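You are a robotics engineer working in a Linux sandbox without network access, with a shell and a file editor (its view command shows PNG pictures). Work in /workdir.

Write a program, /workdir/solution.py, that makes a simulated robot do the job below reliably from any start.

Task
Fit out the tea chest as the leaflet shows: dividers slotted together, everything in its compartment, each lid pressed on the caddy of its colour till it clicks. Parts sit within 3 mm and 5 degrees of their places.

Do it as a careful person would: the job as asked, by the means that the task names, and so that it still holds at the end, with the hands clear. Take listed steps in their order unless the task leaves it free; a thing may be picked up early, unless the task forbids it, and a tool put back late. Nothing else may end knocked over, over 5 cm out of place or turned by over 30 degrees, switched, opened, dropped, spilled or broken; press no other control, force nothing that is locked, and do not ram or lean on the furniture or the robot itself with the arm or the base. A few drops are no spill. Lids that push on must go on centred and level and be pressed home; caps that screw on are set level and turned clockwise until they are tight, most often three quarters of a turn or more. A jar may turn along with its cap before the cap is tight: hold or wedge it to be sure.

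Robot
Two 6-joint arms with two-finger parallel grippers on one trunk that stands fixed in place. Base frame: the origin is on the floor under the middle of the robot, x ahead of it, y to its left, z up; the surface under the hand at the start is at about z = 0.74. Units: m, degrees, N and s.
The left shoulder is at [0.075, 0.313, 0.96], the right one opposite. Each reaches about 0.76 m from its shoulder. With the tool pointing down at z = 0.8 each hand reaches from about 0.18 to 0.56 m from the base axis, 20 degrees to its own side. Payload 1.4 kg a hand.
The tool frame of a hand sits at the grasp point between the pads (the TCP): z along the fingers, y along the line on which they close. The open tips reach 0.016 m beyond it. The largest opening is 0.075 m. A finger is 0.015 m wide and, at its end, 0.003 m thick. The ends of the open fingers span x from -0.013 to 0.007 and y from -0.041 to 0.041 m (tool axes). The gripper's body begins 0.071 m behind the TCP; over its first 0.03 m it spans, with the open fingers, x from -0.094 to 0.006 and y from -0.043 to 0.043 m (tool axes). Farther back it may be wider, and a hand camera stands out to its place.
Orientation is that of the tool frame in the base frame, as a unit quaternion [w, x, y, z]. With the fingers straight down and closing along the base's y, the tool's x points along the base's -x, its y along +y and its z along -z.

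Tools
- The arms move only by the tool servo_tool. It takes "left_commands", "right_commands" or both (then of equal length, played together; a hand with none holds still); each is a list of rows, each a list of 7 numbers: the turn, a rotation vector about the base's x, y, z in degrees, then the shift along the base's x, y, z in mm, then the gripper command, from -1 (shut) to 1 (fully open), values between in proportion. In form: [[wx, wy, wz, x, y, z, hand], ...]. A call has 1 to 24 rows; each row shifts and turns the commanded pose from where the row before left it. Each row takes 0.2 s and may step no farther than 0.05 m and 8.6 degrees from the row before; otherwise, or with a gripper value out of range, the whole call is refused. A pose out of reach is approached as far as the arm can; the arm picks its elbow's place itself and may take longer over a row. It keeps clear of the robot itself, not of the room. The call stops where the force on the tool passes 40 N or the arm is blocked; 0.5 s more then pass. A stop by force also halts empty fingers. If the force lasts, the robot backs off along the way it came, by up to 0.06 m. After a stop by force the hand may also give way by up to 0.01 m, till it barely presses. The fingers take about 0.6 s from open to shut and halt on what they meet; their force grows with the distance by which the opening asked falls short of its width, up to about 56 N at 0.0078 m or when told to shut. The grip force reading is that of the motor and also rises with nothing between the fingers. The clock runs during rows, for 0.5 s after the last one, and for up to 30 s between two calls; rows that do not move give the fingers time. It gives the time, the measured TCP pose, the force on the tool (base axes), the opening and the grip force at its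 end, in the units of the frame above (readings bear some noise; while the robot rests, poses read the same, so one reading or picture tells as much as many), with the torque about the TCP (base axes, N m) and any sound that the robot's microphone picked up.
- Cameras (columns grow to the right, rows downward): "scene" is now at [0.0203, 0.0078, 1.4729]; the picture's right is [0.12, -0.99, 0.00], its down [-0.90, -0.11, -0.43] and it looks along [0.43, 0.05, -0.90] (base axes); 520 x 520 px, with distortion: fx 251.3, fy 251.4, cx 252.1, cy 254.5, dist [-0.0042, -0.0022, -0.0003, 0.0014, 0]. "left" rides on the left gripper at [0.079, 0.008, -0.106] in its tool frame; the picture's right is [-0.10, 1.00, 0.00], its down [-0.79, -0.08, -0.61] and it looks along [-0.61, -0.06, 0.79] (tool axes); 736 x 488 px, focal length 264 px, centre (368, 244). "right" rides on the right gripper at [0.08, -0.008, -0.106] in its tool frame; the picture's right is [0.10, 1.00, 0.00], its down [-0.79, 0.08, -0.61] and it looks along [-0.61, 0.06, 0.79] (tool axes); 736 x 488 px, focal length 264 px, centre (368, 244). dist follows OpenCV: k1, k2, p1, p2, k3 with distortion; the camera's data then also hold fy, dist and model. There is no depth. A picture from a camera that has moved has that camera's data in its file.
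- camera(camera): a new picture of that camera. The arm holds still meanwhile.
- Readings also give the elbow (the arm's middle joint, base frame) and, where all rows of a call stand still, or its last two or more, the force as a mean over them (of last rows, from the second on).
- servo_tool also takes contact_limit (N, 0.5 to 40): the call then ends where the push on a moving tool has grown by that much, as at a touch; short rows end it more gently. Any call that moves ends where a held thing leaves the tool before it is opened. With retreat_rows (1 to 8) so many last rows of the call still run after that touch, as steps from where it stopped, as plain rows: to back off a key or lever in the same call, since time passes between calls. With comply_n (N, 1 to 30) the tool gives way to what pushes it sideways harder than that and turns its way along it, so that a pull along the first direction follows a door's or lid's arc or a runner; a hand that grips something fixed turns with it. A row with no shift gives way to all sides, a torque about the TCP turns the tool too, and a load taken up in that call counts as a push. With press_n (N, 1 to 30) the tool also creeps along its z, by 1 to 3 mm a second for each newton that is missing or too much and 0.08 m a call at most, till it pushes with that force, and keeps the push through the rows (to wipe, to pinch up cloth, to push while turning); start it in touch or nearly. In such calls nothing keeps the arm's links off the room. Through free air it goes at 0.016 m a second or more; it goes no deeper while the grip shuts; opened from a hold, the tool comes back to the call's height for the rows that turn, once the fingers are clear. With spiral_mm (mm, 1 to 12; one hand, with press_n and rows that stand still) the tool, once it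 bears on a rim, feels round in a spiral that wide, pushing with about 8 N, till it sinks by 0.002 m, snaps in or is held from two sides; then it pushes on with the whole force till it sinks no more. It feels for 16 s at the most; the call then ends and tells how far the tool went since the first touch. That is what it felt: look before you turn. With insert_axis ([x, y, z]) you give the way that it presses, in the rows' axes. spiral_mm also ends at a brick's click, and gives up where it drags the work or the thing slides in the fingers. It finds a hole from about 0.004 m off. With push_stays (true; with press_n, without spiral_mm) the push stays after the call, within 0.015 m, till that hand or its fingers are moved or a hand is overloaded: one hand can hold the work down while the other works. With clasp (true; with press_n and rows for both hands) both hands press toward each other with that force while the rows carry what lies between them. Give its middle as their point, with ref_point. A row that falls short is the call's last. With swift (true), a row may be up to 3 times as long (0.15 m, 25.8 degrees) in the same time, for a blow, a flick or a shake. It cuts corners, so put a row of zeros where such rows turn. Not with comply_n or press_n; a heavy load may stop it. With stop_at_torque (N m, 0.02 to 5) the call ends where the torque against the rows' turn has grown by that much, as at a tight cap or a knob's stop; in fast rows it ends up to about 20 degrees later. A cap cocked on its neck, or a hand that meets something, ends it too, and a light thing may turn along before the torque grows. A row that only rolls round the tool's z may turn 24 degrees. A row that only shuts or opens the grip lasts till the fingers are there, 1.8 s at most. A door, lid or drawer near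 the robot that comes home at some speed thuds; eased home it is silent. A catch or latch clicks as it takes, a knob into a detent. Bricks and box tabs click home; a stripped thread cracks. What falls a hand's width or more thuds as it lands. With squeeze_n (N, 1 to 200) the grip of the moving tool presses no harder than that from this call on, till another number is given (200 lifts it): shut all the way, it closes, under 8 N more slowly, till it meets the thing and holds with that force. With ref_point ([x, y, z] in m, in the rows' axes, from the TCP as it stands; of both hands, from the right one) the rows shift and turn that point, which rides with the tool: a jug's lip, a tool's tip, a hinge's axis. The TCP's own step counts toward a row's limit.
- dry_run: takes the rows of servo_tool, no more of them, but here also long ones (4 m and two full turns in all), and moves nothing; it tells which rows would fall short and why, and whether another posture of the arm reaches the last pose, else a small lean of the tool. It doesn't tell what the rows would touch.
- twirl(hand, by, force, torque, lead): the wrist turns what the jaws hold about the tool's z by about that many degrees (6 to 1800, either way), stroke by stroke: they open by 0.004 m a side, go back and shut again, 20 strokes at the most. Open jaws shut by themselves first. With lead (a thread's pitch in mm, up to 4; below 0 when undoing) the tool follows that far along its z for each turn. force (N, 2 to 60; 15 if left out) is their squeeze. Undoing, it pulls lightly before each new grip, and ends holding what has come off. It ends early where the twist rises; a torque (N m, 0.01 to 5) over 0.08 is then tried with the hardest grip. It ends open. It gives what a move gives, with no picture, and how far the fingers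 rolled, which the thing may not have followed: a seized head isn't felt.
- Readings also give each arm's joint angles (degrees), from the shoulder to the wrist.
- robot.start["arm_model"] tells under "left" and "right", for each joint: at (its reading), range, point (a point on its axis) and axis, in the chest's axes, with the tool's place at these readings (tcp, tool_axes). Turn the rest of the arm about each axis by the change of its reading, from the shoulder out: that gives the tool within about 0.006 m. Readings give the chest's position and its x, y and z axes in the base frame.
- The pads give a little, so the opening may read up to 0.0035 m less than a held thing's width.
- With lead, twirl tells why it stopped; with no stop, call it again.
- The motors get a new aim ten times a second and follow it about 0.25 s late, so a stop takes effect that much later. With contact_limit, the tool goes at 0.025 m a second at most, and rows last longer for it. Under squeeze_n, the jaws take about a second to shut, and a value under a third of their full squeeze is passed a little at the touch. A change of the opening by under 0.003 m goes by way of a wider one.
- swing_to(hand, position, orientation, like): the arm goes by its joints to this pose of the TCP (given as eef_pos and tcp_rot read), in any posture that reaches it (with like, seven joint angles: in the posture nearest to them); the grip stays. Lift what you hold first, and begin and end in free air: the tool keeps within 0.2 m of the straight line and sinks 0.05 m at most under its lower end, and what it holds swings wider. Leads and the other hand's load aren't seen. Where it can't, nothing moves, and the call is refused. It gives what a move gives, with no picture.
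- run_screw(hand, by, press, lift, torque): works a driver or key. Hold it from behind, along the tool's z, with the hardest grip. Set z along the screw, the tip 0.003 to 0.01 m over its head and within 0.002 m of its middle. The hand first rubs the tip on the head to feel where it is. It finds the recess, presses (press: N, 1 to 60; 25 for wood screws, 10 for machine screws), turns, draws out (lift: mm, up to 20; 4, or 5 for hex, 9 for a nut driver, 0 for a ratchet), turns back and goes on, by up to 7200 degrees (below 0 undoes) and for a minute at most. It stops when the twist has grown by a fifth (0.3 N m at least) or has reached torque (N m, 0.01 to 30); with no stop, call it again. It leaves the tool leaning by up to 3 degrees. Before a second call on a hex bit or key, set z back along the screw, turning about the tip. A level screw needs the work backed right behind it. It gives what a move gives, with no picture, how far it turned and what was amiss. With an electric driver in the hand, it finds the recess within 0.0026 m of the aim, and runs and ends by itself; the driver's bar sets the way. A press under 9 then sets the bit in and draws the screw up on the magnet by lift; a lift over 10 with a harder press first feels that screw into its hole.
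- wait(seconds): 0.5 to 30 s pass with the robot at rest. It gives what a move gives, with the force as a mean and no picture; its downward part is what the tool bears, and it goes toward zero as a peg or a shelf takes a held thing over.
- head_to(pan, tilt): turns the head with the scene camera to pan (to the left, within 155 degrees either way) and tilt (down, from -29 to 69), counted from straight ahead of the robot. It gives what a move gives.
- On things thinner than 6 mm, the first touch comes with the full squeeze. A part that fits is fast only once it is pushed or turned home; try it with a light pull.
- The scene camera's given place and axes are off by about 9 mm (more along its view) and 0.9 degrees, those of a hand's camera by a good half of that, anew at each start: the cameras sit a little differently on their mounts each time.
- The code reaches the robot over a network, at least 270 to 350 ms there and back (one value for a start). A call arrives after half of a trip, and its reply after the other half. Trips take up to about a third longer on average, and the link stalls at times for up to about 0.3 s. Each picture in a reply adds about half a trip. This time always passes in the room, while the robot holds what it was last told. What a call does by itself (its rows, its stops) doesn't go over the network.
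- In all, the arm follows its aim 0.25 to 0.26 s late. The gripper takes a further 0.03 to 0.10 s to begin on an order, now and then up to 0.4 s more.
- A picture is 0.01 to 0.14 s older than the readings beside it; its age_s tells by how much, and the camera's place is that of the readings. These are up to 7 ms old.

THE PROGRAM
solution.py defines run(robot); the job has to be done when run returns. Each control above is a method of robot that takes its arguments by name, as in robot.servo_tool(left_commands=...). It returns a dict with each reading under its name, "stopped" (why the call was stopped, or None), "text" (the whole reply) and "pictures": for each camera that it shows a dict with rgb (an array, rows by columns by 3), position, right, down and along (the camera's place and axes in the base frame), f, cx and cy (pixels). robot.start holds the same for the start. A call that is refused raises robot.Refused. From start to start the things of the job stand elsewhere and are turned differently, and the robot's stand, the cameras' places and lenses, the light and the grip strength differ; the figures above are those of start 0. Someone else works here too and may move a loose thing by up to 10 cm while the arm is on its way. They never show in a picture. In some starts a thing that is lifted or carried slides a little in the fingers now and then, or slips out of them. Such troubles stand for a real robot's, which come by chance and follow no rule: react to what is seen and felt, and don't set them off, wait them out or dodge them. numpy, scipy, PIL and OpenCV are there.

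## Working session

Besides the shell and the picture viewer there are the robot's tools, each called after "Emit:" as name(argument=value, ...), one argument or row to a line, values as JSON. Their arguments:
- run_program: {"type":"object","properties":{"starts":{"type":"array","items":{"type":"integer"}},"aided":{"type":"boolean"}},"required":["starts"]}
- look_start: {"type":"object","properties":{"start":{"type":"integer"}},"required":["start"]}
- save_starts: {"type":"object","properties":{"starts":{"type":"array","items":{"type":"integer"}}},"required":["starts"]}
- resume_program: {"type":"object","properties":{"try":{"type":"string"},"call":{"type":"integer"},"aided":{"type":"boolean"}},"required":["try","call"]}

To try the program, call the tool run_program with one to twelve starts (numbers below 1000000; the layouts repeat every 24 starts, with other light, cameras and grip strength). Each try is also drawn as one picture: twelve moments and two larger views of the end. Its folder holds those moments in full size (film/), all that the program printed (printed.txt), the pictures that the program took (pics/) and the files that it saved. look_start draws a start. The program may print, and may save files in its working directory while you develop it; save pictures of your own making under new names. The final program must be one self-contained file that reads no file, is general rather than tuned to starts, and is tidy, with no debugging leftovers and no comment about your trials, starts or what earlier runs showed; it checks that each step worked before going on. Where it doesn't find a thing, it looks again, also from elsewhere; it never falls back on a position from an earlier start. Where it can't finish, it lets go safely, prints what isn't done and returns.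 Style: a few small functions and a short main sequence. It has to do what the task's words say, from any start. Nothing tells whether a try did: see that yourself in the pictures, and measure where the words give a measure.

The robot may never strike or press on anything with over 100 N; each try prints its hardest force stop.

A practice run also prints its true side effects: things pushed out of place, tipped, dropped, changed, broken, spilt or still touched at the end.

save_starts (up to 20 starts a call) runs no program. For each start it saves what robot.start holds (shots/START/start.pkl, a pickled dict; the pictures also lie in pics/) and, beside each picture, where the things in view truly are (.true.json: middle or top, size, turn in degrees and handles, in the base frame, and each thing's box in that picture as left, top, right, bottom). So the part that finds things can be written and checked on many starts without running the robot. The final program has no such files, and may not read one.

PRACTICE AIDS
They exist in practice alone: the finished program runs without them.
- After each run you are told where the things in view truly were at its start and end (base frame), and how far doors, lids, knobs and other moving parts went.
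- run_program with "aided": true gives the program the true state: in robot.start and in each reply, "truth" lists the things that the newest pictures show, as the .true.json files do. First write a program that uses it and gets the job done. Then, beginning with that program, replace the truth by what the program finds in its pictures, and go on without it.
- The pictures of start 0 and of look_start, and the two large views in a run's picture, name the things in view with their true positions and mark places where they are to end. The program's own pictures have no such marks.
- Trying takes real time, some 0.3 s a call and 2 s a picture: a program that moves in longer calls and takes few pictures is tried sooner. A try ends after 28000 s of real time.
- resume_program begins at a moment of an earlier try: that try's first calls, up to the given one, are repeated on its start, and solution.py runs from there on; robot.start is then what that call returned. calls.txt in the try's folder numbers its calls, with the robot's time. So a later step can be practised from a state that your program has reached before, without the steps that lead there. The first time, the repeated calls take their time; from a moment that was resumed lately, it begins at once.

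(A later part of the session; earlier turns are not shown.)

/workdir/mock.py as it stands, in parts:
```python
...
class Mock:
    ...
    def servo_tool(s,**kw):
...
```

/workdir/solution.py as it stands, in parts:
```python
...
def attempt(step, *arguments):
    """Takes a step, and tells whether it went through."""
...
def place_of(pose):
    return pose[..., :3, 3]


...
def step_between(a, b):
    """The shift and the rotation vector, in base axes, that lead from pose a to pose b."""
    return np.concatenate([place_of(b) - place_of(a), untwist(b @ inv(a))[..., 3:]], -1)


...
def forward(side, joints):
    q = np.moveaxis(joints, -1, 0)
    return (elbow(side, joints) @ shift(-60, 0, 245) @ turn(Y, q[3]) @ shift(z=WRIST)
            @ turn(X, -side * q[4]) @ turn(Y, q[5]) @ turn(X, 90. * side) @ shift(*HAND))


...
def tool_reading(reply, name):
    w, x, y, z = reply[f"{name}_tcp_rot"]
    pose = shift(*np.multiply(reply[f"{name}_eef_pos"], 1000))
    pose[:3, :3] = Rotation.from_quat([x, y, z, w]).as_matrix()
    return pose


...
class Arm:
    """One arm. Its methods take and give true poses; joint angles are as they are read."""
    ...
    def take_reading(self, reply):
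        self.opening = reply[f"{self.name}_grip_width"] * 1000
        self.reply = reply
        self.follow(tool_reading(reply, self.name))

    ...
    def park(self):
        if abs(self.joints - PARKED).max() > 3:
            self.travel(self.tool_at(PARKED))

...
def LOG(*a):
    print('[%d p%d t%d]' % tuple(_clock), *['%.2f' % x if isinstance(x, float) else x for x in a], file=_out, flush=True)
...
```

```bash
cd /workdir; timeout 300 python3 mock2.py 10 20 2>&1 | tail -8 | cut -c1-200; python3 fin.py solution.py; wc -l solution.py; grep -n -E "LOG|SHOW|TRUTH|debug" solution.py | head
```

```text
Setback: no blue lid is within reach.
Setback: no purple lid is within reach.
10 [514.  33.] wolo:l24(64@-3)>24(32) wosh:l24(34)>24(29) wosh:l14(46)>14(30) wosh:l9(54)>9(30) wosh:l9(53)>9(36) grca:r64(19)>64(40),l19(47)>19(44) yeca:r39(57)>39(38) reca:r29(66)>29(28) blca:r24(41
20 [564. -17.] wolo:l34(39@-116)>34(21) wosh:l44(25)>44(21) wosh:l34(36)>34(30) wosh:l24(48)>24(30) wosh:l19(56)>19(39) grca:r9(50)>9(35),l29(68)>29(42) yeca:r39(39)>39(25) reca:r39(21)>39(46) blca:r5
unread attrs set() lines 2061 long []
2061 solution.py
```

Emit:
run_program(
  starts=[168,172,174,175,177,178,179,182,190,191],
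)

```text
start 168: the program ran to its end; ended at 1215 s after 798 calls; force stops 0; side effects: none; picture: runs/034_start168/film.png
truly, at the start (base frame, m): long divider middle [0.488, 0.246, 0.767], turned 0.0 degrees; short divider middle [0.408, 0.288, 0.767], turned 0.0 degrees; short divider middle [0.408, 0.338, 0.767], turned 0.0 degrees; short divider middle [0.408, 0.388, 0.767], turned 0.0 degrees; short divider middle [0.408, 0.438, 0.767], turned 0.0 degrees; green tea caddy middle [0.598, -0.463, 0.77], turned -98.0 degrees; yellow tea caddy middle [0.489, -0.365, 0.778], turned -10.0 degrees; red tea caddy middle [0.619, -0.389, 0.778], turned -2.0 degrees; blue tea caddy middle [0.777, -0.388, 0.77], turned -66.0 degrees; purple tea caddy middle [0.528, -0.239, 0.778], turned -90.0 degrees; honey jar middle [0.736, 0.432, 0.769], turned -40.0 degrees; creamer jar middle [0.404, 0.542, 0.769], turned -80.0 degrees; pink sugar carton middle [0.528, 0.323, 0.777], turned -145.0 degrees; creamer jar middle [0.703, 0.258, 0.769], turned -47.0 degrees; honey jar middle [0.585, 0.536, 0.769], turned 177.0 degrees; green caddy lid middle [0.352, -0.421, 0.753], turned -90.0 degrees
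truly, at the end (base frame, m): long divider middle [0.514, 0.033, 0.767], turned -90.0 degrees; short divider middle [0.514, 0.005, 0.767], turned 0.0 degrees; short divider middle [0.515, -0.051, 0.767], turned 0.0 degrees; short divider middle [0.514, 0.061, 0.767], turned 0.0 degrees; short divider middle [0.514, 0.117, 0.767], turned 0.0 degrees; green tea caddy middle [0.543, 0.145, 0.778], turned -34.0 degrees; yellow tea caddy middle [0.542, 0.089, 0.778], turned 43.0 degrees; red tea caddy middle [0.543, 0.034, 0.778], turned 48.0 degrees; blue tea caddy middle [0.543, -0.023, 0.778], turned -18.0 degrees; purple tea caddy middle [0.544, -0.077, 0.778], turned -54.0 degrees; honey jar middle [0.486, 0.145, 0.777], turned -94.0 degrees; creamer jar middle [0.487, -0.023, 0.777], turned -139.0 degrees; pink sugar carton middle [0.487, 0.033, 0.777], turned -180.0 degrees; creamer jar middle [0.486, 0.089, 0.777], turned -91.0 degrees; honey jar middle [0.488, -0.079, 0.777], turned 121.0 degrees; green caddy lid middle [0.543, 0.145, 0.806], turned -5.0 degrees

start 172: the program ran to its end; ended at 1281 s after 758 calls; force stops 0; side effects: none; picture: runs/034_start172/film.png
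truly, at the start (base frame, m): long divider middle [0.488, 0.146, 0.767], turned 0.0 degrees; short divider middle [0.408, 0.188, 0.767], turned 0.0 degrees; short divider middle [0.408, 0.238, 0.767], turned 0.0 degrees; short divider middle [0.408, 0.288, 0.767], turned 0.0 degrees; short divider middle [0.408, 0.338, 0.767], turned 0.0 degrees; green tea caddy middle [0.691, -0.224, 0.77], turned 119.0 degrees; yellow tea caddy middle [0.454, -0.443, 0.778], turned -63.0 degrees; red tea caddy middle [0.577, -0.522, 0.775], turned -5.0 degrees; blue tea caddy middle [0.6, -0.297, 0.778], turned -90.0 degrees; purple tea caddy middle [0.314, -0.291, 0.774], turned -30.0 degrees; honey jar middle [0.639, 0.252, 0.777], turned 25.0 degrees; creamer jar middle [0.614, 0.352, 0.777], turned -128.0 degrees; pink sugar carton middle [0.531, 0.3, 0.777], turned 116.0 degrees; creamer jar middle [0.462, 0.433, 0.769], turned -130.0 degrees; honey jar middle [0.685, 0.473, 0.769], turned -117.0 degrees; green caddy lid middle [0.778, -0.393, 0.748], turned -116.0 degrees
truly, at the end (base frame, m): long divider middle [0.515, -0.066, 0.767], turned -90.0 degrees; short divider middle [0.515, -0.15, 0.767], turned 0.0 degrees; short divider middle [0.515, -0.038, 0.767], turned 0.0 degrees; short divider middle [0.514, -0.095, 0.767], turned 0.0 degrees; short divider middle [0.515, 0.018, 0.767], turned 0.0 degrees; green tea caddy middle [0.541, 0.045, 0.778], turned 139.0 degrees; yellow tea caddy middle [0.543, -0.01, 0.778], turned -1.0 degrees; red tea caddy middle [0.541, -0.067, 0.778], turned 59.0 degrees; blue tea caddy middle [0.543, -0.122, 0.778], turned -49.0 degrees; purple tea caddy middle [0.543, -0.177, 0.778], turned -70.0 degrees; honey jar middle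 [0.487, -0.178, 0.777], turned -16.0 degrees; creamer jar middle [0.486, -0.01, 0.777], turned -137.0 degrees; pink sugar carton middle [0.488, -0.066, 0.777], turned 90.0 degrees; creamer jar middle [0.486, -0.123, 0.777], turned -150.0 degrees; honey jar middle [0.486, 0.046, 0.777], turned -169.0 degrees; green caddy lid middle [0.541, 0.045, 0.806], turned -109.0 degrees
Setback: the white jar has slipped out.

start 174: the program ran to its end; ended at 1255 s after 781 calls; force stops 0; side effects: none; picture: runs/034_start174/film.png
truly, at the start (base frame, m): long divider middle [0.538, 0.096, 0.767], turned 0.0 degrees; short divider middle [0.458, 0.138, 0.767], turned 0.0 degrees; short divider middle [0.458, 0.188, 0.767], turned 0.0 degrees; short divider middle [0.458, 0.238, 0.767], turned 0.0 degrees; short divider middle [0.458, 0.288, 0.767], turned 0.0 degrees; green tea caddy middle [0.716, -0.484, 0.774], turned 179.0 degrees; red tea caddy middle [0.592, -0.543, 0.778], turned 87.0 degrees; blue tea caddy middle [0.339, -0.231, 0.77], turned -133.0 degrees; purple tea caddy middle [0.578, -0.389, 0.778], turned -90.0 degrees; honey jar middle [0.465, 0.367, 0.769], turned 119.0 degrees; creamer jar middle [0.714, 0.287, 0.773], turned -143.0 degrees; pink sugar carton middle [0.56, 0.339, 0.774], turned -173.0 degrees; creamer jar middle [0.767, 0.177, 0.769], turned 64.0 degrees; honey jar middle [0.721, 0.392, 0.769], turned 0.0 degrees; green caddy lid middle [0.498, -0.517, 0.756], turned 180.0 degrees; yellow caddy lid middle [0.439, -0.135, 0.748], turned -139.0 degrees
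truly, at the end (base frame, m): long divider middle [0.567, -0.115, 0.767], turned 90.0 degrees; short divider middle [0.567, -0.199, 0.767], turned 0.0 degrees; short divider middle [0.567, -0.143, 0.767], turned 0.0 degrees; short divider middle [0.568, -0.032, 0.767], turned -1.0 degrees; short divider middle [0.568, -0.087, 0.767], turned 0.0 degrees; green tea caddy middle [0.594, -0.005, 0.778], turned -95.0 degrees; yellow tea caddy middle [0.596, -0.058, 0.778], turned 7.0 degrees; red tea caddy middle [0.595, -0.116, 0.778], turned 154.0 degrees; blue tea caddy middle [0.595, -0.172, 0.778], turned -107.0 degrees; purple tea caddy middle [0.596, -0.228, 0.778], turned -37.0 degrees; honey jar middle [0.538, -0.227, 0.777], turned 41.0 degrees; creamer jar middle [0.541, -0.171, 0.777], turned -131.0 degrees; pink sugar carton middle [0.538, -0.116, 0.777], turned 89.0 degrees; creamer jar middle [0.538, -0.059, 0.777], turned 64.0 degrees; honey jar middle [0.539, -0.003, 0.777], turned -13.0 degrees; green caddy lid middle [0.594, -0.005, 0.806], turned -117.0 degrees
Setback: something holds the left hand up.
Setback: something holds the left hand up.

start 175: the program ran to its end; ended at 1348 s after 831 calls; force stops 0; side effects: none; picture: runs/034_start175/film.png
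truly, at the start (base frame, m): long divider middle [0.488, 0.096, 0.767], turned 0.0 degrees; short divider middle [0.408, 0.138, 0.767], turned 0.0 degrees; short divider middle [0.408, 0.188, 0.767], turned 0.0 degrees; short divider middle [0.408, 0.238, 0.767], turned 0.0 degrees; short divider middle [0.408, 0.288, 0.767], turned 0.0 degrees; green tea caddy middle [0.514, -0.583, 0.77], turned 131.0 degrees; yellow tea caddy middle [0.632, -0.62, 0.77], turned -179.0 degrees; red tea caddy middle [0.6, -0.517, 0.778], turned -90.0 degrees; blue tea caddy middle [0.6, -0.347, 0.778], turned -90.0 degrees; purple tea caddy middle [0.528, -0.389, 0.778], turned -90.0 degrees; honey jar middle [0.579, 0.237, 0.777], turned -135.0 degrees; creamer jar middle [0.736, 0.349, 0.769], turned -68.0 degrees; pink sugar carton middle [0.608, 0.382, 0.769], turned -117.0 degrees; creamer jar middle [0.695, 0.255, 0.769], turned 111.0 degrees; honey jar middle [0.309, 0.272, 0.769], turned -10.0 degrees; green caddy lid middle [0.29, -0.433, 0.748], turned -89.0 degrees
truly, at the end (base frame, m): long divider middle [0.513, -0.117, 0.767], turned 90.0 degrees; short divider middle [0.513, -0.201, 0.767], turned 0.0 degrees; short divider middle [0.514, -0.145, 0.767], turned 0.0 degrees; short divider middle [0.513, -0.033, 0.767], turned 0.0 degrees; short divider middle [0.513, -0.09, 0.767], turned 0.0 degrees; green tea caddy middle [0.541, -0.006, 0.778], turned -119.0 degrees; yellow tea caddy middle [0.541, -0.063, 0.778], turned 70.0 degrees; red tea caddy middle [0.542, -0.118, 0.778], turned -12.0 degrees; blue tea caddy middle [0.54, -0.173, 0.778], turned -40.0 degrees; purple tea caddy middle [0.54, -0.228, 0.778], turned -39.0 degrees; honey jar middle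 [0.486, -0.005, 0.777], turned -161.0 degrees; creamer jar middle [0.484, -0.06, 0.777], turned -13.0 degrees; pink sugar carton middle [0.485, -0.118, 0.777], turned 90.0 degrees; creamer jar middle [0.486, -0.174, 0.777], turned 78.0 degrees; honey jar middle [0.485, -0.229, 0.777], turned -37.0 degrees; green caddy lid middle [0.541, -0.006, 0.806], turned 80.0 degrees
Setback: the green caddy has slipped out.
Setback: the green caddy is not where it was.
Setback: the yellow caddy has slipped out.
Setback: the blue caddy has slipped out.
Setback: something holds the left hand up.

start 177: the program ran to its end; ended at 1200 s after 730 calls; force stops 0; side effects: none; picture: runs/034_start177/film.png
truly, at the start (base frame, m): long divider middle [0.488, 0.246, 0.767], turned 0.0 degrees; short divider middle [0.408, 0.288, 0.767], turned 0.0 degrees; short divider middle [0.408, 0.338, 0.767], turned 0.0 degrees; short divider middle [0.408, 0.388, 0.767], turned 0.0 degrees; short divider middle [0.408, 0.438, 0.767], turned 0.0 degrees; green tea caddy middle [0.556, -0.448, 0.77], turned -98.0 degrees; yellow tea caddy middle [0.721, -0.195, 0.77], turned -102.0 degrees; red tea caddy middle [0.678, -0.498, 0.77], turned -67.0 degrees; blue tea caddy middle [0.703, -0.273, 0.77], turned 12.0 degrees; purple tea caddy middle [0.365, -0.403, 0.778], turned -144.0 degrees; honey jar middle [0.694, 0.375, 0.769], turned -136.0 degrees; creamer jar middle [0.422, 0.541, 0.769], turned 54.0 degrees; pink sugar carton middle [0.598, 0.314, 0.777], turned -14.0 degrees; creamer jar middle [0.725, 0.465, 0.769], turned -78.0 degrees; honey jar middle [0.509, 0.44, 0.777], turned -118.0 degrees; green caddy lid middle [0.298, -0.122, 0.748],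 turned -112.0 degrees
truly, at the end (base frame, m): long divider middle [0.513, 0.034, 0.767], turned -90.0 degrees; short divider middle [0.514, -0.049, 0.767], turned 0.0 degrees; short divider middle [0.514, 0.006, 0.767], turned 0.0 degrees; short divider middle [0.513, 0.063, 0.767], turned 0.0 degrees; short divider middle [0.513, 0.118, 0.767], turned 0.0 degrees; green tea caddy middle [0.541, 0.146, 0.778], turned -25.0 degrees; yellow tea caddy middle [0.541, 0.089, 0.778], turned -60.0 degrees; red tea caddy middle [0.542, 0.036, 0.778], turned -5.0 degrees; blue tea caddy middle [0.541, -0.021, 0.778], turned 50.0 degrees; purple tea caddy middle [0.54, -0.077, 0.778], turned -87.0 degrees; honey jar middle [0.484, 0.147, 0.777], turned -180.0 degrees; creamer jar middle [0.484, -0.022, 0.777], turned 0.0 degrees; pink sugar carton middle [0.485, 0.035, 0.777], turned 0.0 degrees; creamer jar middle [0.485, 0.09, 0.777], turned -98.0 degrees; honey jar middle [0.485, -0.077, 0.777], turned -174.0 degrees; green caddy lid middle [0.541, 0.146, 0.806], turned -95.0 degrees

start 178: the program ran to its end; ended at 1199 s after 780 calls; force stops 0; side effects: none; picture: runs/034_start178/film.png
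truly, at the start (base frame, m): long divider middle [0.488, 0.246, 0.767], turned 0.0 degrees; short divider middle [0.408, 0.288, 0.767], turned 0.0 degrees; short divider middle [0.408, 0.338, 0.767], turned 0.0 degrees; short divider middle [0.408, 0.388, 0.767], turned 0.0 degrees; short divider middle [0.408, 0.438, 0.767], turned 0.0 degrees; green tea caddy middle [0.78, -0.297, 0.77], turned -122.0 degrees; yellow tea caddy middle [0.528, -0.325, 0.778], turned -90.0 degrees; red tea caddy middle [0.491, -0.46, 0.77], turned 38.0 degrees; blue tea caddy middle [0.6, -0.197, 0.778], turned -90.0 degrees; purple tea caddy middle [0.654, -0.455, 0.77], turned 93.0 degrees; honey jar middle [0.681, 0.331, 0.769], turned -55.0 degrees; creamer jar middle [0.433, 0.577, 0.769], turned -134.0 degrees; pink sugar carton middle [0.736, 0.5, 0.769], turned 2.0 degrees; creamer jar middle [0.697, 0.407, 0.769], turned 175.0 degrees; honey jar middle [0.553, 0.537, 0.769], turned -30.0 degrees; green caddy lid middle [0.405, -0.373, 0.756], turned -38.0 degrees
truly, at the end (base frame, m): long divider middle [0.513, 0.033, 0.767], turned -90.0 degrees; short divider middle [0.513, -0.051, 0.767], turned 0.0 degrees; short divider middle [0.513, 0.005, 0.767], turned 0.0 degrees; short divider middle [0.513, 0.061, 0.767], turned 0.0 degrees; short divider middle [0.513, 0.117, 0.767], turned 0.0 degrees; green tea caddy middle [0.542, 0.144, 0.778], turned -50.0 degrees; yellow tea caddy middle [0.541, 0.089, 0.778], turned 23.0 degrees; red tea caddy middle [0.542, 0.032, 0.778], turned 102.0 degrees; blue tea caddy middle [0.541, -0.022, 0.778], turned -71.0 degrees; purple tea caddy middle [0.54, -0.078, 0.778], turned 151.0 degrees; honey jar middle [0.485, 0.146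, 0.777], turned -102.0 degrees; creamer jar middle [0.484, -0.023, 0.777], turned 81.0 degrees; pink sugar carton middle [0.485, 0.033, 0.777], turned 0.0 degrees; creamer jar middle [0.487, 0.089, 0.777], turned 123.0 degrees; honey jar middle [0.485, -0.079, 0.777], turned -96.0 degrees; green caddy lid middle [0.542, 0.144, 0.806], turned 8.0 degrees
Setback: the yellow caddy has slipped out.

start 179: the program ran to its end; ended at 1200 s after 745 calls; force stops 0; side effects: none; picture: runs/034_start179/film.png
truly, at the start (base frame, m): long divider middle [0.488, 0.246, 0.767], turned 0.0 degrees; short divider middle [0.408, 0.288, 0.767], turned 0.0 degrees; short divider middle [0.408, 0.338, 0.767], turned 0.0 degrees; short divider middle [0.408, 0.388, 0.767], turned 0.0 degrees; short divider middle [0.408, 0.438, 0.767], turned 0.0 degrees; green tea caddy middle [0.524, -0.504, 0.77], turned 122.0 degrees; yellow tea caddy middle [0.479, -0.373, 0.778], turned 26.0 degrees; red tea caddy middle [0.316, -0.441, 0.77], turned -74.0 degrees; blue tea caddy middle [0.6, -0.197, 0.778], turned -90.0 degrees; purple tea caddy middle [0.679, -0.384, 0.77], turned -27.0 degrees; honey jar middle [0.52, 0.346, 0.777], turned 163.0 degrees; creamer jar middle [0.714, 0.45, 0.769], turned -164.0 degrees; pink sugar carton middle [0.525, 0.426, 0.777], turned 53.0 degrees; creamer jar middle [0.436, 0.561, 0.769], turned 33.0 degrees; honey jar middle [0.611, 0.432, 0.777], turned 94.0 degrees; green caddy lid middle [0.315, -0.172, 0.753], turned 42.0 degrees
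truly, at the end (base frame, m): long divider middle [0.513, 0.033, 0.767], turned -90.0 degrees; short divider middle [0.513, -0.051, 0.767], turned 0.0 degrees; short divider middle [0.513, 0.006, 0.767], turned 0.0 degrees; short divider middle [0.512, 0.061, 0.767], turned 0.0 degrees; short divider middle [0.512, 0.117, 0.767], turned 0.0 degrees; green tea caddy middle [0.541, 0.146, 0.778], turned 156.0 degrees; yellow tea caddy middle [0.541, 0.09, 0.778], turned 82.0 degrees; red tea caddy middle [0.542, 0.034, 0.778], turned 14.0 degrees; blue tea caddy middle [0.539, -0.023, 0.778], turned -44.0 degrees; purple tea caddy middle [0.54, -0.079, 0.778], turned 26.0 degrees; honey jar middle [0.485, 0.145, 0.777], turned 20.0 degrees; creamer jar middle [0.486, 0.089, 0.777], turned -172.0 degrees; pink sugar carton middle [0.486, 0.034, 0.777], turned 0.0 degrees; creamer jar middle [0.484, -0.023, 0.777], turned -105.0 degrees; honey jar middle [0.483, -0.078, 0.777], turned 44.0 degrees; green caddy lid middle [0.541, 0.146, 0.806], turned -146.0 degrees
Setback: the green caddy has slipped out.
Setback: the amber jar has slipped out.

start 182: the program ran to its end; ended at 1513 s after 952 calls; force stops 0; side effects: none; picture: runs/034_start182/film.png
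truly, at the start (base frame, m): long divider middle [0.488, 0.246, 0.767], turned 0.0 degrees; short divider middle [0.408, 0.288, 0.767], turned 0.0 degrees; short divider middle [0.408, 0.338, 0.767], turned 0.0 degrees; short divider middle [0.408, 0.388, 0.767], turned 0.0 degrees; short divider middle [0.408, 0.438, 0.767], turned 0.0 degrees; green tea caddy middle [0.6, -0.282, 0.778], turned -90.0 degrees; yellow tea caddy middle [0.406, -0.428, 0.774], turned 75.0 degrees; red tea caddy middle [0.66, -0.415, 0.774], turned -37.0 degrees; blue tea caddy middle [0.494, -0.446, 0.77], turned 104.0 degrees; purple tea caddy middle [0.528, -0.239, 0.778], turned -90.0 degrees; honey jar middle [0.51, 0.523, 0.761], turned 0.0 degrees; pink sugar carton middle [0.725, 0.448, 0.769], turned 172.0 degrees; creamer jar middle [0.576, 0.338, 0.777], turned 48.0 degrees; honey jar middle [0.286, 0.333, 0.769], turned -154.0 degrees; green caddy lid middle [0.605, -0.506, 0.748], turned -176.0 degrees; yellow caddy lid middle [0.371, 0.077, 0.748], turned -168.0 degrees
truly, at the end (base frame, m): long divider middle [0.515, 0.032, 0.767], turned -90.0 degrees; short divider middle [0.515, -0.052, 0.767], turned 0.0 degrees; short divider middle [0.515, 0.004, 0.767], turned 0.0 degrees; short divider middle [0.516, 0.06, 0.767], turned 0.0 degrees; short divider middle [0.515, 0.116, 0.767], turned 0.0 degrees; green tea caddy middle [0.543, 0.144, 0.778], turned -28.0 degrees; yellow tea caddy middle [0.543, 0.089, 0.778], turned -175.0 degrees; red tea caddy middle [0.543, 0.034, 0.778], turned 6.0 degrees; blue tea caddy middle [0.545, -0.025, 0.778], turned 164.0 degrees; purple tea caddy middle [0.545, -0.08, 0.778], turned -62.0 degrees; honey jar middle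 [0.487, 0.145, 0.777], turned -42.0 degrees; creamer jar middle [0.486, 0.089, 0.777], turned -145.0 degrees; pink sugar carton middle [0.487, 0.032, 0.777], turned -180.0 degrees; creamer jar middle [0.487, -0.024, 0.777], turned 0.0 degrees; honey jar middle [0.487, -0.08, 0.777], turned 87.0 degrees; green caddy lid middle [0.543, 0.144, 0.806], turned -112.0 degrees
Setback: the green lid is not where it was.

start 190: the program ran to its end; ended at 1432 s after 879 calls; force stops 0; side effects: none; picture: runs/034_start190/film.png
truly, at the start (base frame, m): long divider middle [0.488, 0.346, 0.767], turned 0.0 degrees; short divider middle [0.408, 0.388, 0.767], turned 0.0 degrees; short divider middle [0.408, 0.438, 0.767], turned 0.0 degrees; short divider middle [0.408, 0.488, 0.767], turned 0.0 degrees; short divider middle [0.408, 0.538, 0.767], turned 0.0 degrees; green tea caddy middle [0.705, -0.251, 0.77], turned -31.0 degrees; yellow tea caddy middle [0.467, -0.245, 0.778], turned 157.0 degrees; red tea caddy middle [0.531, -0.377, 0.77], turned 126.0 degrees; blue tea caddy middle [0.597, -0.097, 0.778], turned -90.0 degrees; purple tea caddy middle [0.609, -0.37, 0.77], turned -82.0 degrees; honey jar middle [0.48, 0.632, 0.769], turned -110.0 degrees; creamer jar middle [0.712, 0.561, 0.769], turned 133.0 degrees; pink sugar carton middle [0.661, 0.419, 0.774], turned 43.0 degrees; creamer jar middle [0.37, 0.178, 0.769], turned -118.0 degrees; honey jar middle [0.371, 0.635, 0.769], turned -77.0 degrees; green caddy lid middle [0.381, -0.24, 0.756], turned -25.0 degrees
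truly, at the end (base frame, m): long divider middle [0.513, 0.133, 0.767], turned -90.0 degrees; short divider middle [0.513, 0.049, 0.767], turned 0.0 degrees; short divider middle [0.513, 0.105, 0.767], turned 0.0 degrees; short divider middle [0.513, 0.162, 0.767], turned 0.0 degrees; short divider middle [0.513, 0.217, 0.767], turned 0.0 degrees; green tea caddy middle [0.541, 0.244, 0.778], turned 26.0 degrees; yellow tea caddy middle [0.541, 0.19, 0.778], turned 178.0 degrees; red tea caddy middle [0.542, 0.133, 0.778], turned 180.0 degrees; blue tea caddy middle [0.54, 0.078, 0.778], turned -70.0 degrees; purple tea caddy middle [0.539, 0.021, 0.778], turned -36.0 degrees; honey jar middle [0.485, 0.246, 0.777], turned -148.0 degrees; creamer jar middle [0.484, 0.188, 0.777], turned 29.0 degrees; pink sugar carton middle [0.484, 0.132, 0.777], turned 0.0 degrees; creamer jar middle [0.484, 0.075, 0.777], turned -133.0 degrees; honey jar middle [0.485, 0.021, 0.777], turned 160.0 degrees; green caddy lid middle [0.541, 0.244, 0.806], turned -4.0 degrees
Setback: the amber jar has slipped out.
Setback: the amber jar has slipped out.

start 191: the program ran to its end; ended at 864 s after 472 calls; force stops 0; side effects: none; picture: runs/034_start191/film.png
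truly, at the start (base frame, m): long divider middle [0.488, 0.146, 0.767], turned 0.0 degrees; short divider middle [0.408, 0.188, 0.767], turned 0.0 degrees; short divider middle [0.408, 0.238, 0.767], turned 0.0 degrees; short divider middle [0.408, 0.288, 0.767], turned 0.0 degrees; short divider middle [0.408, 0.338, 0.767], turned 0.0 degrees; green tea caddy middle [0.395, -0.522, 0.775], turned 129.0 degrees; yellow tea caddy middle [0.496, -0.487, 0.778], turned 46.0 degrees; red tea caddy middle [0.6, -0.467, 0.778], turned -90.0 degrees; blue tea caddy middle [0.316, -0.487, 0.775], turned 98.0 degrees; purple tea caddy middle [0.586, -0.574, 0.77], turned 152.0 degrees; honey jar middle [0.634, 0.35, 0.777], turned 45.0 degrees; creamer jar middle [0.495, 0.452, 0.769], turned -52.0 degrees; pink sugar carton middle [0.626, 0.239, 0.777], turned -52.0 degrees; creamer jar middle [0.517, 0.355, 0.777], turned 99.0 degrees; honey jar middle [0.734, 0.269, 0.769], turned 36.0 degrees; green caddy lid middle [0.759, -0.405, 0.748], turned -5.0 degrees
truly, at the end (base frame, m): long divider middle [0.518, -0.067, 0.767], turned -90.0 degrees; short divider middle [0.518, -0.151, 0.767], turned 0.0 degrees; short divider middle [0.519, 0.017, 0.767], turned 0.0 degrees; short divider middle [0.518, -0.039, 0.767], turned 0.0 degrees; short divider middle [0.518, -0.096, 0.767], turned 0.0 degrees; green tea caddy middle [0.547, 0.043, 0.778], turned -136.0 degrees; yellow tea caddy middle [0.546, -0.012, 0.778], turned 119.0 degrees; red tea caddy middle [0.545, -0.067, 0.778], turned -38.0 degrees; blue tea caddy middle [0.546, -0.124, 0.778], turned -101.0 degrees; purple tea caddy middle [0.546, -0.178, 0.778], turned -123.0 degrees; honey jar middle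 [0.634, 0.35, 0.777], turned 45.0 degrees; creamer jar middle [0.384, -0.067, 0.769], turned 16.0 degrees; pink sugar carton middle [0.626, 0.239, 0.777], turned -52.0 degrees; creamer jar middle [0.4, 0.102, 0.769], turned 52.0 degrees; honey jar middle [0.734, 0.269, 0.769], turned 36.0 degrees; green caddy lid middle [0.739, -0.374, 0.748], turned -4.0 degrees
Setback: the wood short divider is not to be seen in the fingers.
Setback: the white jar is not where it was.
Setback: the right arm did not get where it was sent.
Setback: the right arm did not get where it was sent.
Setback: the right arm did not get where it was sent.
Setback: the right arm did not get where it was sent.
Setback: the right arm did not get where it was sent.
Setback: the right arm did not get where it was sent.
Setback: something holds the right hand up.
Setback: something holds the right hand up.
Not done: the green lid at y = 112 mm.
Not done: the yellow lid at y = 56 mm.
Not done: the red lid at y = 0 mm.
Not done: the blue lid at y = -56 mm.
Not done: the purple lid at y = -112 mm.
Not done: the pink carton at y = 0 mm.
Not done: the amber jar at y = -112 mm.
Not done: the white jar at y = -56 mm.
Not done: the white jar at y = 56 mm.
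Not done: the amber jar at y = 112 mm.
```

View /workdir/runs/034_start191/film.png

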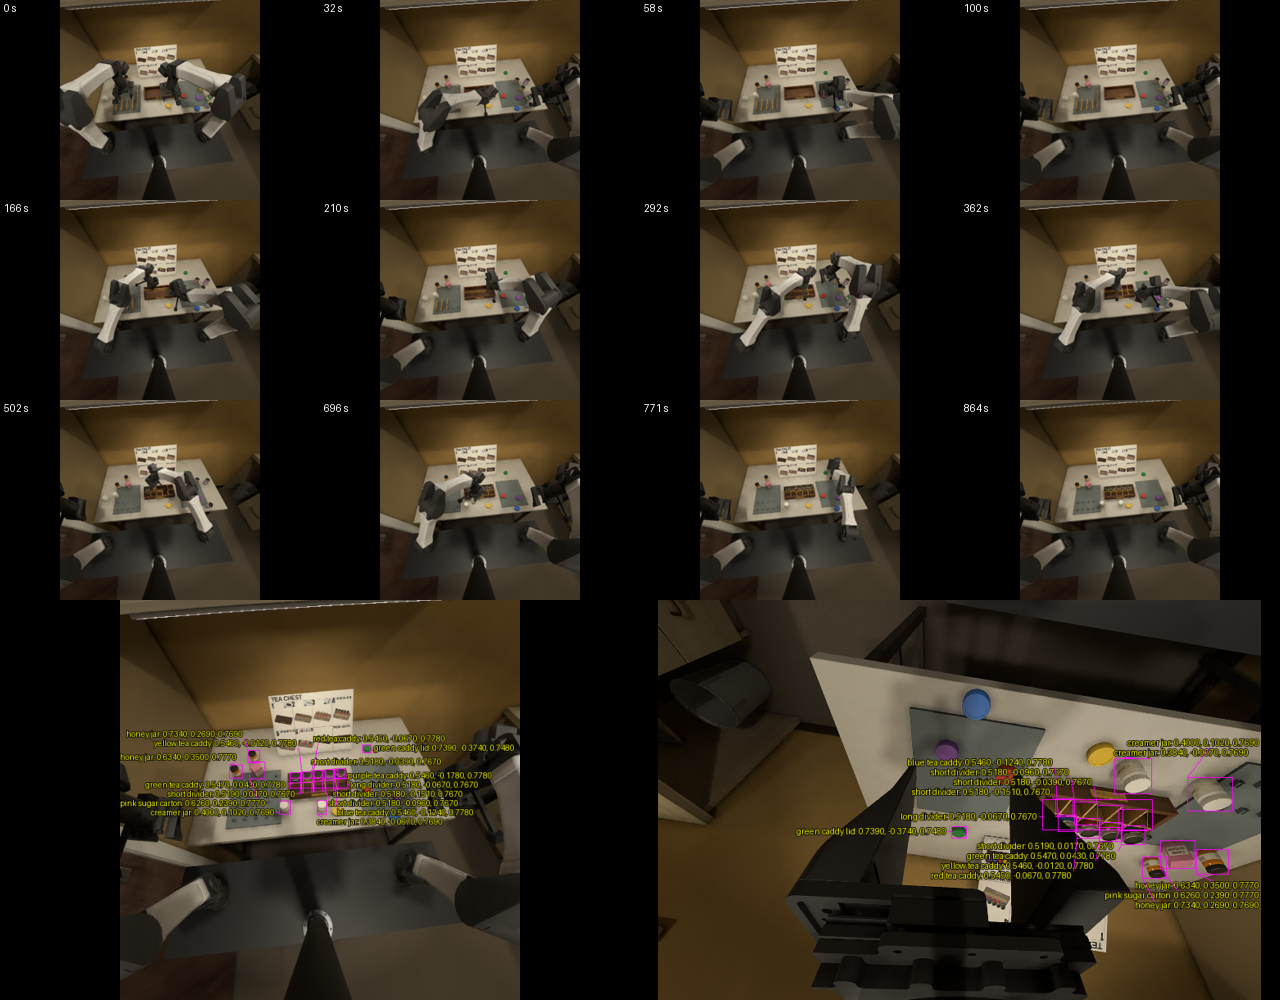

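```bash
cd /workdir; tail -75 runs/034_start191/calls.txt | cut -c1-220; ls runs/034_start191 runs/034_start191/film
```

```text
398 687.8 s servo_tool
399 690.0 s servo_tool
400 695.7 s servo_tool
401 697.5 s servo_tool
402 699.8 s servo_tool
403 701.3 s servo_tool
404 703.6 s servo_tool
405 709.6 s servo_tool
406 714.3 s servo_tool
407 714.8 s camera
408 717.6 s servo_tool
409 718.0 s camera
410 719.3 s servo_tool
411 721.0 s servo_tool
412 722.0 s servo_tool
413 723.2 s servo_tool
414 724.3 s servo_tool
415 725.8 s servo_tool
416 729.1 s servo_tool
417 730.3 s servo_tool
418 732.5 s servo_tool
419 734.1 s servo_tool
420 737.2 s servo_tool
421 741.3 s servo_tool
422 741.8 s camera
423 747.9 s servo_tool
424 750.9 s servo_tool
425 751.3 s camera
426 753.2 s servo_tool
427 755.2 s servo_tool
428 761.0 s servo_tool
429 765.9 s servo_tool
430 767.2 s servo_tool
431 768.3 s servo_tool
432 770.1 s servo_tool
433 771.4 s servo_tool
434 772.5 s servo_tool
435 773.6 s servo_tool
436 776.5 s servo_tool
437 777.9 s servo_tool
438 780.8 s servo_tool
439 782.1 s servo_tool
440 784.0 s servo_tool
441 790.0 s servo_tool
442 791.6 s servo_tool
443 792.9 s servo_tool
444 795.0 s servo_tool
445 796.3 s servo_tool
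446 801.4 s servo_tool
447 802.6 s servo_tool
448 804.7 s servo_tool
449 806.0 s servo_tool
450 807.8 s servo_tool
451 811.4 s servo_tool
452 812.7 s servo_tool
453 818.0 s servo_tool
454 819.2 s servo_tool
455 825.3 s servo_tool
456 828.6 s servo_tool
457 829.9 s servo_tool
458 831.2 s servo_tool
459 832.3 s servo_tool
460 838.3 s servo_tool
461 840.0 s servo_tool
462 841.3 s servo_tool
463 842.5 s servo_tool
464 843.7 s servo_tool
465 848.2 s servo_tool
466 849.5 s servo_tool
467 850.7 s servo_tool
468 851.7 s servo_tool
469 853.8 s servo_tool
470 855.4 s servo_tool
471 858.5 s servo_tool
472 863.3 s servo_tool
runs/034_start191:
calls.txt
film
film.png
pics
printed.txt
solution.py

runs/034_start191/film:
00_0s.png
01_32s.png
02_58s.png
03_100s.png
04_166s.png
05_210s.png
06_292s.png
07_362s.png
08_502s.png
09_696s.png
10_771s.png
11_864s.png
```

```bash
cd /workdir; grep -l "swing_to" *.py old/* runs/*/solution.py 2>/dev/null | head; ls *.py; cat mk.sh; cat zdev.py; ls mains 2>/dev/null
```

```text
cal.py
cal2.py
cal3.py
cal4.py
cal5.py
crop.py
data.py
dev.py
dy.py
e1.py
e2.py
e3.py
e4.py
ed.py
ev.py
fin.py
final.py
fit0.py
fr.py
fr2.py
kin.py
lagdata.py
lib0.py
m1.py
m2.py
m3.py
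m_drag.py
m_end.py
m_end_tail.py
m_osc.py
m_rake.py
mk3.py
mksv.py
mock.py
mock2.py
op.py
osc2.py
path.py
prof.py
q.py
rel.py
rel2.py
rl.py
rp.py
rq.py
sh.py
sheet.py
sl2.py
slips.py
solution.py
st1.py
st2.py
t1.py
t2.py
t3.py
t4.py
t5.py
t6.py
t7.py
t8.py
t9.py
ta.py
tb.py
tc.py
td.py
te.py
tf.py
tg.py
th.py
ti.py
tilt.py
tj.py
tk.py
tl.py
tl2.py
tm.py
tm2.py
tn.py
tn2.py
to.py
to2.py
to3.py
tp.py
tq.py
tr.py
ts.py
ts2.py
ts3.py
ts4.py
tt.py
tu.py
tv.py
tv2.py
tw.py
tx.py
ty.py
tz.py
ua.py
ub.py
zdev.py
# usage: sh mk.sh [main file]
cat src/[a-y]_*.py ${1:-src/z_main.py} zdev.py > solution.py; python3 -m py_compile solution.py


import pickle, time, traceback
_out = open('out.txt', 'w'); _clock = [0, 0, 0]; _last = [None, None]
np.set_printoptions(precision=2, suppress=True, linewidth=200)
def LOG(*a):
    print('[%d p%d t%d]' % tuple(_clock), *['%.2f' % x if isinstance(x, float) else x for x in a], file=_out, flush=True)
class Recorder:
    def __init__(s, robot):
        s._r = robot; s.start = robot.start; s.Refused = robot.Refused; s.f = open('log.pkl', 'wb'); s.put('start', {}, robot.start)
    def put(s, name, kw, r):
        r = dict(r)
        if r.get('pictures'): r['pictures'] = {c: {k: v for k, v in p.items() if k != 'rgb' or name == 'start'} for c, p in r['pictures'].items()}
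        pickle.dump((name, kw, r), s.f); s.f.flush()
    def __getattr__(s, name):
        def call(**kw):
            r = getattr(s._r, name)(**kw); _last[0] = r; _clock[0] += 1; _clock[1] += name == 'camera'; _clock[2] = r.get('clock', _clock[2]); s.put(name, kw, r)
            if name != 'camera':
                extra = [l for l in r['text'].split('\n') if not l.startswith(('clock', 'left_', 'right_', 'chest ', 'head ', 'left joints', 'right joints', 'stops so far'))]
                if extra: LOG('TEXT', *extra)
            return r
        return call
_run = run
def run(robot):
    t, c = time.time(), time.process_time(); _last[1] = robot.start
    try: _run(Recorder(robot))
    except Exception: LOG(traceback.format_exc()); print(traceback.format_exc()[-300:])
    LOG('real', time.time() - t, 'cpu', time.process_time() - c)
_shown = [None, 0]
def SHOW(view, fit, text):
    if _shown[0] is not view: _shown[:] = [view, 0, view.rgb[:, :, ::-1].copy()]
    im = _shown[2]; _shown[1] += 1
    if hasattr(fit, 'debug'):
        px, n, fo, w, sh, miss = fit.debug
        for u, ww, s, m in zip(px + view.centre, w, sh, miss):
            if s: cv2.circle(im, tuple(np.round(u * 8).astype(int).tolist()), 5, (0, 255, 0) if ww > 0 and abs(m) < .8 else (255, 0, 255), -1, cv2.LINE_AA, 3)
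    cv2.putText(im, 'p%d %s q%.2f' % (_clock[1], text, fit.quality), (3, 15 * _shown[1]), 0, .5, (0, 255, 255))
    cv2.imwrite('f%03d.jpg' % _clock[1], im)

def TRUTH(tag, bench, thing):
    rel = untwist(inv(bench.chest.pose) @ thing.pose)
    T = [t for t in (_last[0].get('truth') or []) if t['name'].startswith({'amber': 'honey', 'white': 'creamer', 'wood': 'long'}.get(thing.colour, thing.colour)) or t['name'] == 'long divider']
    LOG('TRUTH', tag, thing, rel, [(t['name'], t['centre'], t['yaw'], t['tilt']) for t in T])
def MODE(slots):
    return slots
_withdraw = withdraw
def withdraw(bench):
    _withdraw(bench)
    for s in bench.slots:
        if s.filled(): LOG('FINAL', s, untwist(inv(bench.chest.pose @ s.place) @ s.part.pose))
```

```bash
cd /workdir; cat m_osc.py; cat m_rake.py | tail -30; ls /workdir/old; ls *.md *.txt 2>/dev/null
```

```text
def withdraw(b): pass
def paced(start, path, slow):
    P = np.array([start, *path])
    T = np.r_[0, np.cumsum(np.maximum(1, abs(np.diff(P[:, 2])) / slow))]
    return list(np.array([np.interp(np.linspace(0, T[-1], int(np.ceil(T[-1])) + 1)[1:], T, j) for j in P.T]).T)
def run(robot):
    arm = Arm(robot, "right", -1)
    arm.park()
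    def check(tag):
        m = step_between(arm.tool_at(arm.aim), arm.tool)[:3]; vs = [arm.look() for k in range(2)]
        g = [cv2.cvtColor(v.rgb, cv2.COLOR_RGB2GRAY)[:200].astype('f4') for v in vs]
        LOG('RES', tag, int(arm.aim[2]), m, np.round(cv2.phaseCorrelate(*g)[0][1], 1), step_between(arm.tool_at(arm.aim), arm.tool)[:3])
    def go(tag, path):
        try: arm.push(path)
        except Setback as s: pass
        check(tag); arm.rebase()
    for goal in ([-3.8,72.2,31.7,14.8,79.4,-6.7], [-10.7,65,36,38.1,91.4,-0.8]):
        grasp = arm.tool_at(np.array(goal))
        for slow in (20, 2, 1):
            tool = shift(z=55) @ grasp
            tool = arm.drawn_in(tool, 14)
            go('-- look %d' % slow, arm.route(tool))
            go('hover', paced(arm.aim, arm.line(arm.aim, shift(z=22) @ grasp, 12), slow))
            go('grasp', paced(arm.aim, arm.line(arm.aim, grasp, 8), slow))
            try: arm.park()
            except Setback: pass
            return


def fit_out(bench):
    """Fills the slots, looks the whole over, and mends what is amiss."""
    for _ in range(3):
        fill_all(bench)
        if any(arm.load for arm in bench.arms):
            return
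        persist(bench.review)
        for slot in bench.slots:
            slot.tolerance = max(slot.tolerance, 2.5)
        if all(slot.done(bench.chest) for slot in bench.slots):
            return


def run(robot):
    bench = Bench(robot)
    persist(bench.get_to_know)
    lid = max((p for p in bench.parts if p.kind == "lid" and p.pose is not None), key=lambda p: norm((place_of(p.pose) - shoulder(-1))[:2]))
    slot = next(s for s in bench.slots if s.suits(lid))
    global rakes_for
    all_rakes = rakes_for
    rakes_for = lambda bench, lid: {p: s for p, s in all_rakes(bench, lid).items() if p.kind == "jar"}
    for _ in range(7):
        LOG('LID', lid.pose is not None and (untwist(lid.pose), norm((place_of(lid.pose) - shoulder(-1))[:2])), [(t['name'], t['centre']) for t in _last[0].get('truth') or [] if 'lid' in t['name']])
        attempt(advance, bench, slot)
        if lid.pose is not None and lid.pose[X, 3] < 600:
            break
    persist(withdraw, bench)
an1.py
an2.py
an3.py
an4.py
d_arm_eased.py
exp.py
fit0.pkl
fit1.py
fit2.py
fit3.py
kin0.py
rect.py
src_012
src_013
src_013b
src_014
src_019
src_021
src_024
src_033
src_c3
t1.py
t2.py
```

```bash
cd /workdir; cp solution.py final_034.py; cat > m_swing.py <<'E'

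def withdraw(b): pass
def run(robot):
    arm = Arm(robot, "right", -1)
    arm.park()
    def show(tag, goal, r):
        LOG('RES', tag, step_between(forward(-1, goal), tool_reading(r, 'right')), np.delete(r['right_joint angles'], 2) - goal, r['right_force'], r['stopped'] or '')
    def still(tag, goal, n=2, **kw):
        show(tag, goal, robot.servo_tool(right_commands=[[0, 0, 0, 0, 0, 0, 1]] * n, **kw))
    def swing(tag, goal):
        p = forward(-1, goal); x, y, z, w = Rotation.from_matrix(p[:3, :3]).as_quat()
        try:
            r = robot.swing_to(hand='right', position=(place_of(p) / 1000).tolist(), orientation=[float(v) for v in (w, x, y, z)], like=np.insert(goal, 2, 0).tolist())
            show(tag, goal, r); arm.take_reading(r)
        except robot.Refused as e: LOG('REFUSED', tag, e)
    near = np.array([-8, 40, 70, 10, 79.4, -6.7]); far = np.array([-8, 66, 27, 22, 79.4, -6.7])
    LOG(place_of(forward(-1, near)), place_of(forward(-1, far)))
    attempt(arm.move, arm.swing(arm.aim, near))
    attempt(arm.push, arm.swing(arm.aim, far, 12)); show('servo', far, arm.reply)
    for n in (2, 2, 6, 12, 2): still('still %d' % n, far, n)
    for k in range(3): show('wait', far, robot.wait(seconds=.5))
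    show('wait', far, robot.wait(seconds=2))
    for n in (1, 2, 6): still('still %d' % n, far, n)
    swing('swing near', near)
    swing('swing far', far)
    for k in range(2): show('wait', far, robot.wait(seconds=.5))
    swing('swing same', far)
    for d in ([0, .5, 0, 0, 0, 0], [0, 1, 0, 0, 0, 0], [0, 2, -2, 0, 0, 0], [1, 3, -4, 0, 0, 0], [0, 0, 0, 0, 0, 0]): swing('swing %s' % d, far + d)
    for n in (1, 2, 6, 12): still('still %d' % n, far, n)
    swing('swing near', near)
    for n in (1, 6): still('still %d' % n, near, n)
E
sh mk.sh m_swing.py
```

```text
(no output)
```

Emit:
run_program(
  starts=[191,164,168],
  aided=true,
)

```text
start 191: the program ran to its end; ended at 58 s after 32 calls; force stops 0; side effects: none; picture: runs/035_start191/film.png
truly, at the start (base frame, m): long divider middle [0.488, 0.146, 0.767], turned 0.0 degrees; short divider middle [0.408, 0.188, 0.767], turned 0.0 degrees; short divider middle [0.408, 0.238, 0.767], turned 0.0 degrees; short divider middle [0.408, 0.288, 0.767], turned 0.0 degrees; short divider middle [0.408, 0.338, 0.767], turned 0.0 degrees; green tea caddy middle [0.395, -0.522, 0.775], turned 129.0 degrees; yellow tea caddy middle [0.496, -0.487, 0.778], turned 46.0 degrees; red tea caddy middle [0.6, -0.467, 0.778], turned -90.0 degrees; blue tea caddy middle [0.316, -0.487, 0.775], turned 98.0 degrees; purple tea caddy middle [0.586, -0.574, 0.77], turned 152.0 degrees; honey jar middle [0.634, 0.35, 0.777], turned 45.0 degrees; creamer jar middle [0.495, 0.452, 0.769], turned -52.0 degrees; pink sugar carton middle [0.626, 0.239, 0.777], turned -52.0 degrees; creamer jar middle [0.517, 0.355, 0.777], turned 99.0 degrees; honey jar middle [0.734, 0.269, 0.769], turned 36.0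 degrees; green caddy lid middle [0.759, -0.405, 0.748], turned -5.0 degrees
truly, at the end (base frame, m): long divider middle [0.488, 0.146, 0.767], turned 0.0 degrees; short divider middle [0.408, 0.188, 0.767], turned 0.0 degrees; short divider middle [0.408, 0.238, 0.767], turned 0.0 degrees; short divider middle [0.408, 0.288, 0.767], turned 0.0 degrees; short divider middle [0.408, 0.338, 0.767], turned 0.0 degrees; green tea caddy middle [0.395, -0.522, 0.775], turned 129.0 degrees; yellow tea caddy middle [0.496, -0.487, 0.778], turned 46.0 degrees; red tea caddy middle [0.6, -0.467, 0.778], turned -90.0 degrees; blue tea caddy middle [0.316, -0.487, 0.775], turned 98.0 degrees; purple tea caddy middle [0.586, -0.574, 0.77], turned 152.0 degrees; creamer jar middle [0.495, 0.452, 0.769], turned -52.0 degrees; pink sugar carton middle [0.626, 0.239, 0.777], turned -52.0 degrees; creamer jar middle [0.517, 0.355, 0.777], turned 99.0 degrees; honey jar middle [0.734, 0.269, 0.769], turned 36.0 degrees; green caddy lid middle [0.759, -0.405, 0.748], turned -5.0 degrees; yellow caddy lid middle [0.364, -0.136, 0.748], turned -45.0 degrees

start 164: the program ran to its end; ended at 58 s after 32 calls; force stops 0; side effects: none; picture: runs/035_start164/film.png
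truly, at the start (base frame, m): long divider middle [0.538, 0.196, 0.767], turned 0.0 degrees; short divider middle [0.458, 0.238, 0.767], turned 0.0 degrees; short divider middle [0.458, 0.288, 0.767], turned 0.0 degrees; short divider middle [0.458, 0.338, 0.767], turned 0.0 degrees; short divider middle [0.458, 0.388, 0.767], turned 0.0 degrees; green tea caddy middle [0.366, -0.355, 0.775], turned 164.0 degrees; yellow tea caddy middle [0.432, -0.453, 0.778], turned -78.0 degrees; red tea caddy middle [0.681, -0.431, 0.778], turned -150.0 degrees; blue tea caddy middle [0.76, -0.324, 0.77], turned -70.0 degrees; purple tea caddy middle [0.578, -0.289, 0.778], turned -90.0 degrees; honey jar middle [0.581, 0.274, 0.777], turned 89.0 degrees; creamer jar middle [0.772, 0.296, 0.769], turned -65.0 degrees; pink sugar carton middle [0.454, 0.483, 0.769], turned 4.0 degrees; creamer jar middle [0.63, 0.499, 0.769], turned -64.0 degrees; honey jar middle [0.732, 0.438, 0.769], turned -4.0 degrees; green caddy lid middle [0.567, -0.394, 0.756], turned -98.0 degrees
truly, at the end (base frame, m): long divider middle [0.538, 0.196, 0.767], turned 0.0 degrees; short divider middle [0.458, 0.238, 0.767], turned 0.0 degrees; short divider middle [0.458, 0.288, 0.767], turned 0.0 degrees; short divider middle [0.458, 0.338, 0.767], turned 0.0 degrees; short divider middle [0.458, 0.388, 0.767], turned 0.0 degrees; green tea caddy middle [0.366, -0.355, 0.775], turned 164.0 degrees; yellow tea caddy middle [0.432, -0.453, 0.778], turned -78.0 degrees; red tea caddy middle [0.681, -0.431, 0.778], turned -150.0 degrees; blue tea caddy middle [0.76, -0.324, 0.77], turned -70.0 degrees; purple tea caddy middle [0.578, -0.289, 0.778], turned -90.0 degrees; honey jar middle [0.581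, 0.274, 0.777], turned 89.0 degrees; creamer jar middle [0.772, 0.296, 0.769], turned -65.0 degrees; pink sugar carton middle [0.454, 0.483, 0.769], turned 4.0 degrees; creamer jar middle [0.63, 0.499, 0.769], turned -64.0 degrees; honey jar middle [0.732, 0.438, 0.769], turned -4.0 degrees; green caddy lid middle [0.567, -0.394, 0.756], turned -98.0 degrees
Setback: the right arm fell short: stopped in row 11 (right hand): the arm was blocked; the commanded pose is now the measured one.

start 168: the program ran to its end; ended at 56 s after 32 calls; force stops 4, the hardest at 40 N; side effects: none; picture: runs/035_start168/film.png
truly, at the start (base frame, m): long divider middle [0.488, 0.246, 0.767], turned 0.0 degrees; short divider middle [0.408, 0.288, 0.767], turned 0.0 degrees; short divider middle [0.408, 0.338, 0.767], turned 0.0 degrees; short divider middle [0.408, 0.388, 0.767], turned 0.0 degrees; short divider middle [0.408, 0.438, 0.767], turned 0.0 degrees; green tea caddy middle [0.598, -0.463, 0.77], turned -98.0 degrees; yellow tea caddy middle [0.489, -0.365, 0.778], turned -10.0 degrees; red tea caddy middle [0.619, -0.389, 0.778], turned -2.0 degrees; blue tea caddy middle [0.777, -0.388, 0.77], turned -66.0 degrees; purple tea caddy middle [0.528, -0.239, 0.778], turned -90.0 degrees; honey jar middle [0.736, 0.432, 0.769], turned -40.0 degrees; creamer jar middle [0.404, 0.542, 0.769], turned -80.0 degrees; pink sugar carton middle [0.528, 0.323, 0.777], turned -145.0 degrees; creamer jar middle [0.703, 0.258, 0.769], turned -47.0 degrees; honey jar middle [0.585, 0.536, 0.769], turned 177.0 degrees; green caddy lid middle [0.352, -0.421, 0.753], turned -90.0 degrees
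truly, at the end (base frame, m): long divider middle [0.488, 0.246, 0.767], turned 0.0 degrees; short divider middle [0.408, 0.288, 0.767], turned 0.0 degrees; short divider middle [0.408, 0.338, 0.767], turned 0.0 degrees; short divider middle [0.408, 0.388, 0.767], turned 0.0 degrees; short divider middle [0.408, 0.438, 0.767], turned 0.0 degrees; green tea caddy middle [0.598, -0.463, 0.77], turned -98.0 degrees; yellow tea caddy middle [0.489, -0.365, 0.778], turned -10.0 degrees; red tea caddy middle [0.619, -0.389, 0.778], turned -2.0 degrees; blue tea caddy middle [0.777, -0.388, 0.77], turned -66.0 degrees; purple tea caddy middle [0.528, -0.239, 0.778], turned -90.0 degrees; honey jar middle [0.736, 0.432, 0.769], turned -40.0 degrees; creamer jar middle [0.404, 0.542, 0.769], turned -80.0 degrees; pink sugar carton middle [0.528, 0.323, 0.777], turned -145.0 degrees; creamer jar middle [0.703, 0.258, 0.769], turned -47.0 degrees; honey jar middle [0.585, 0.536, 0.769], turned 177.0 degrees; green caddy lid middle [0.352, -0.421, 0.753], turned -90.0 degrees
```

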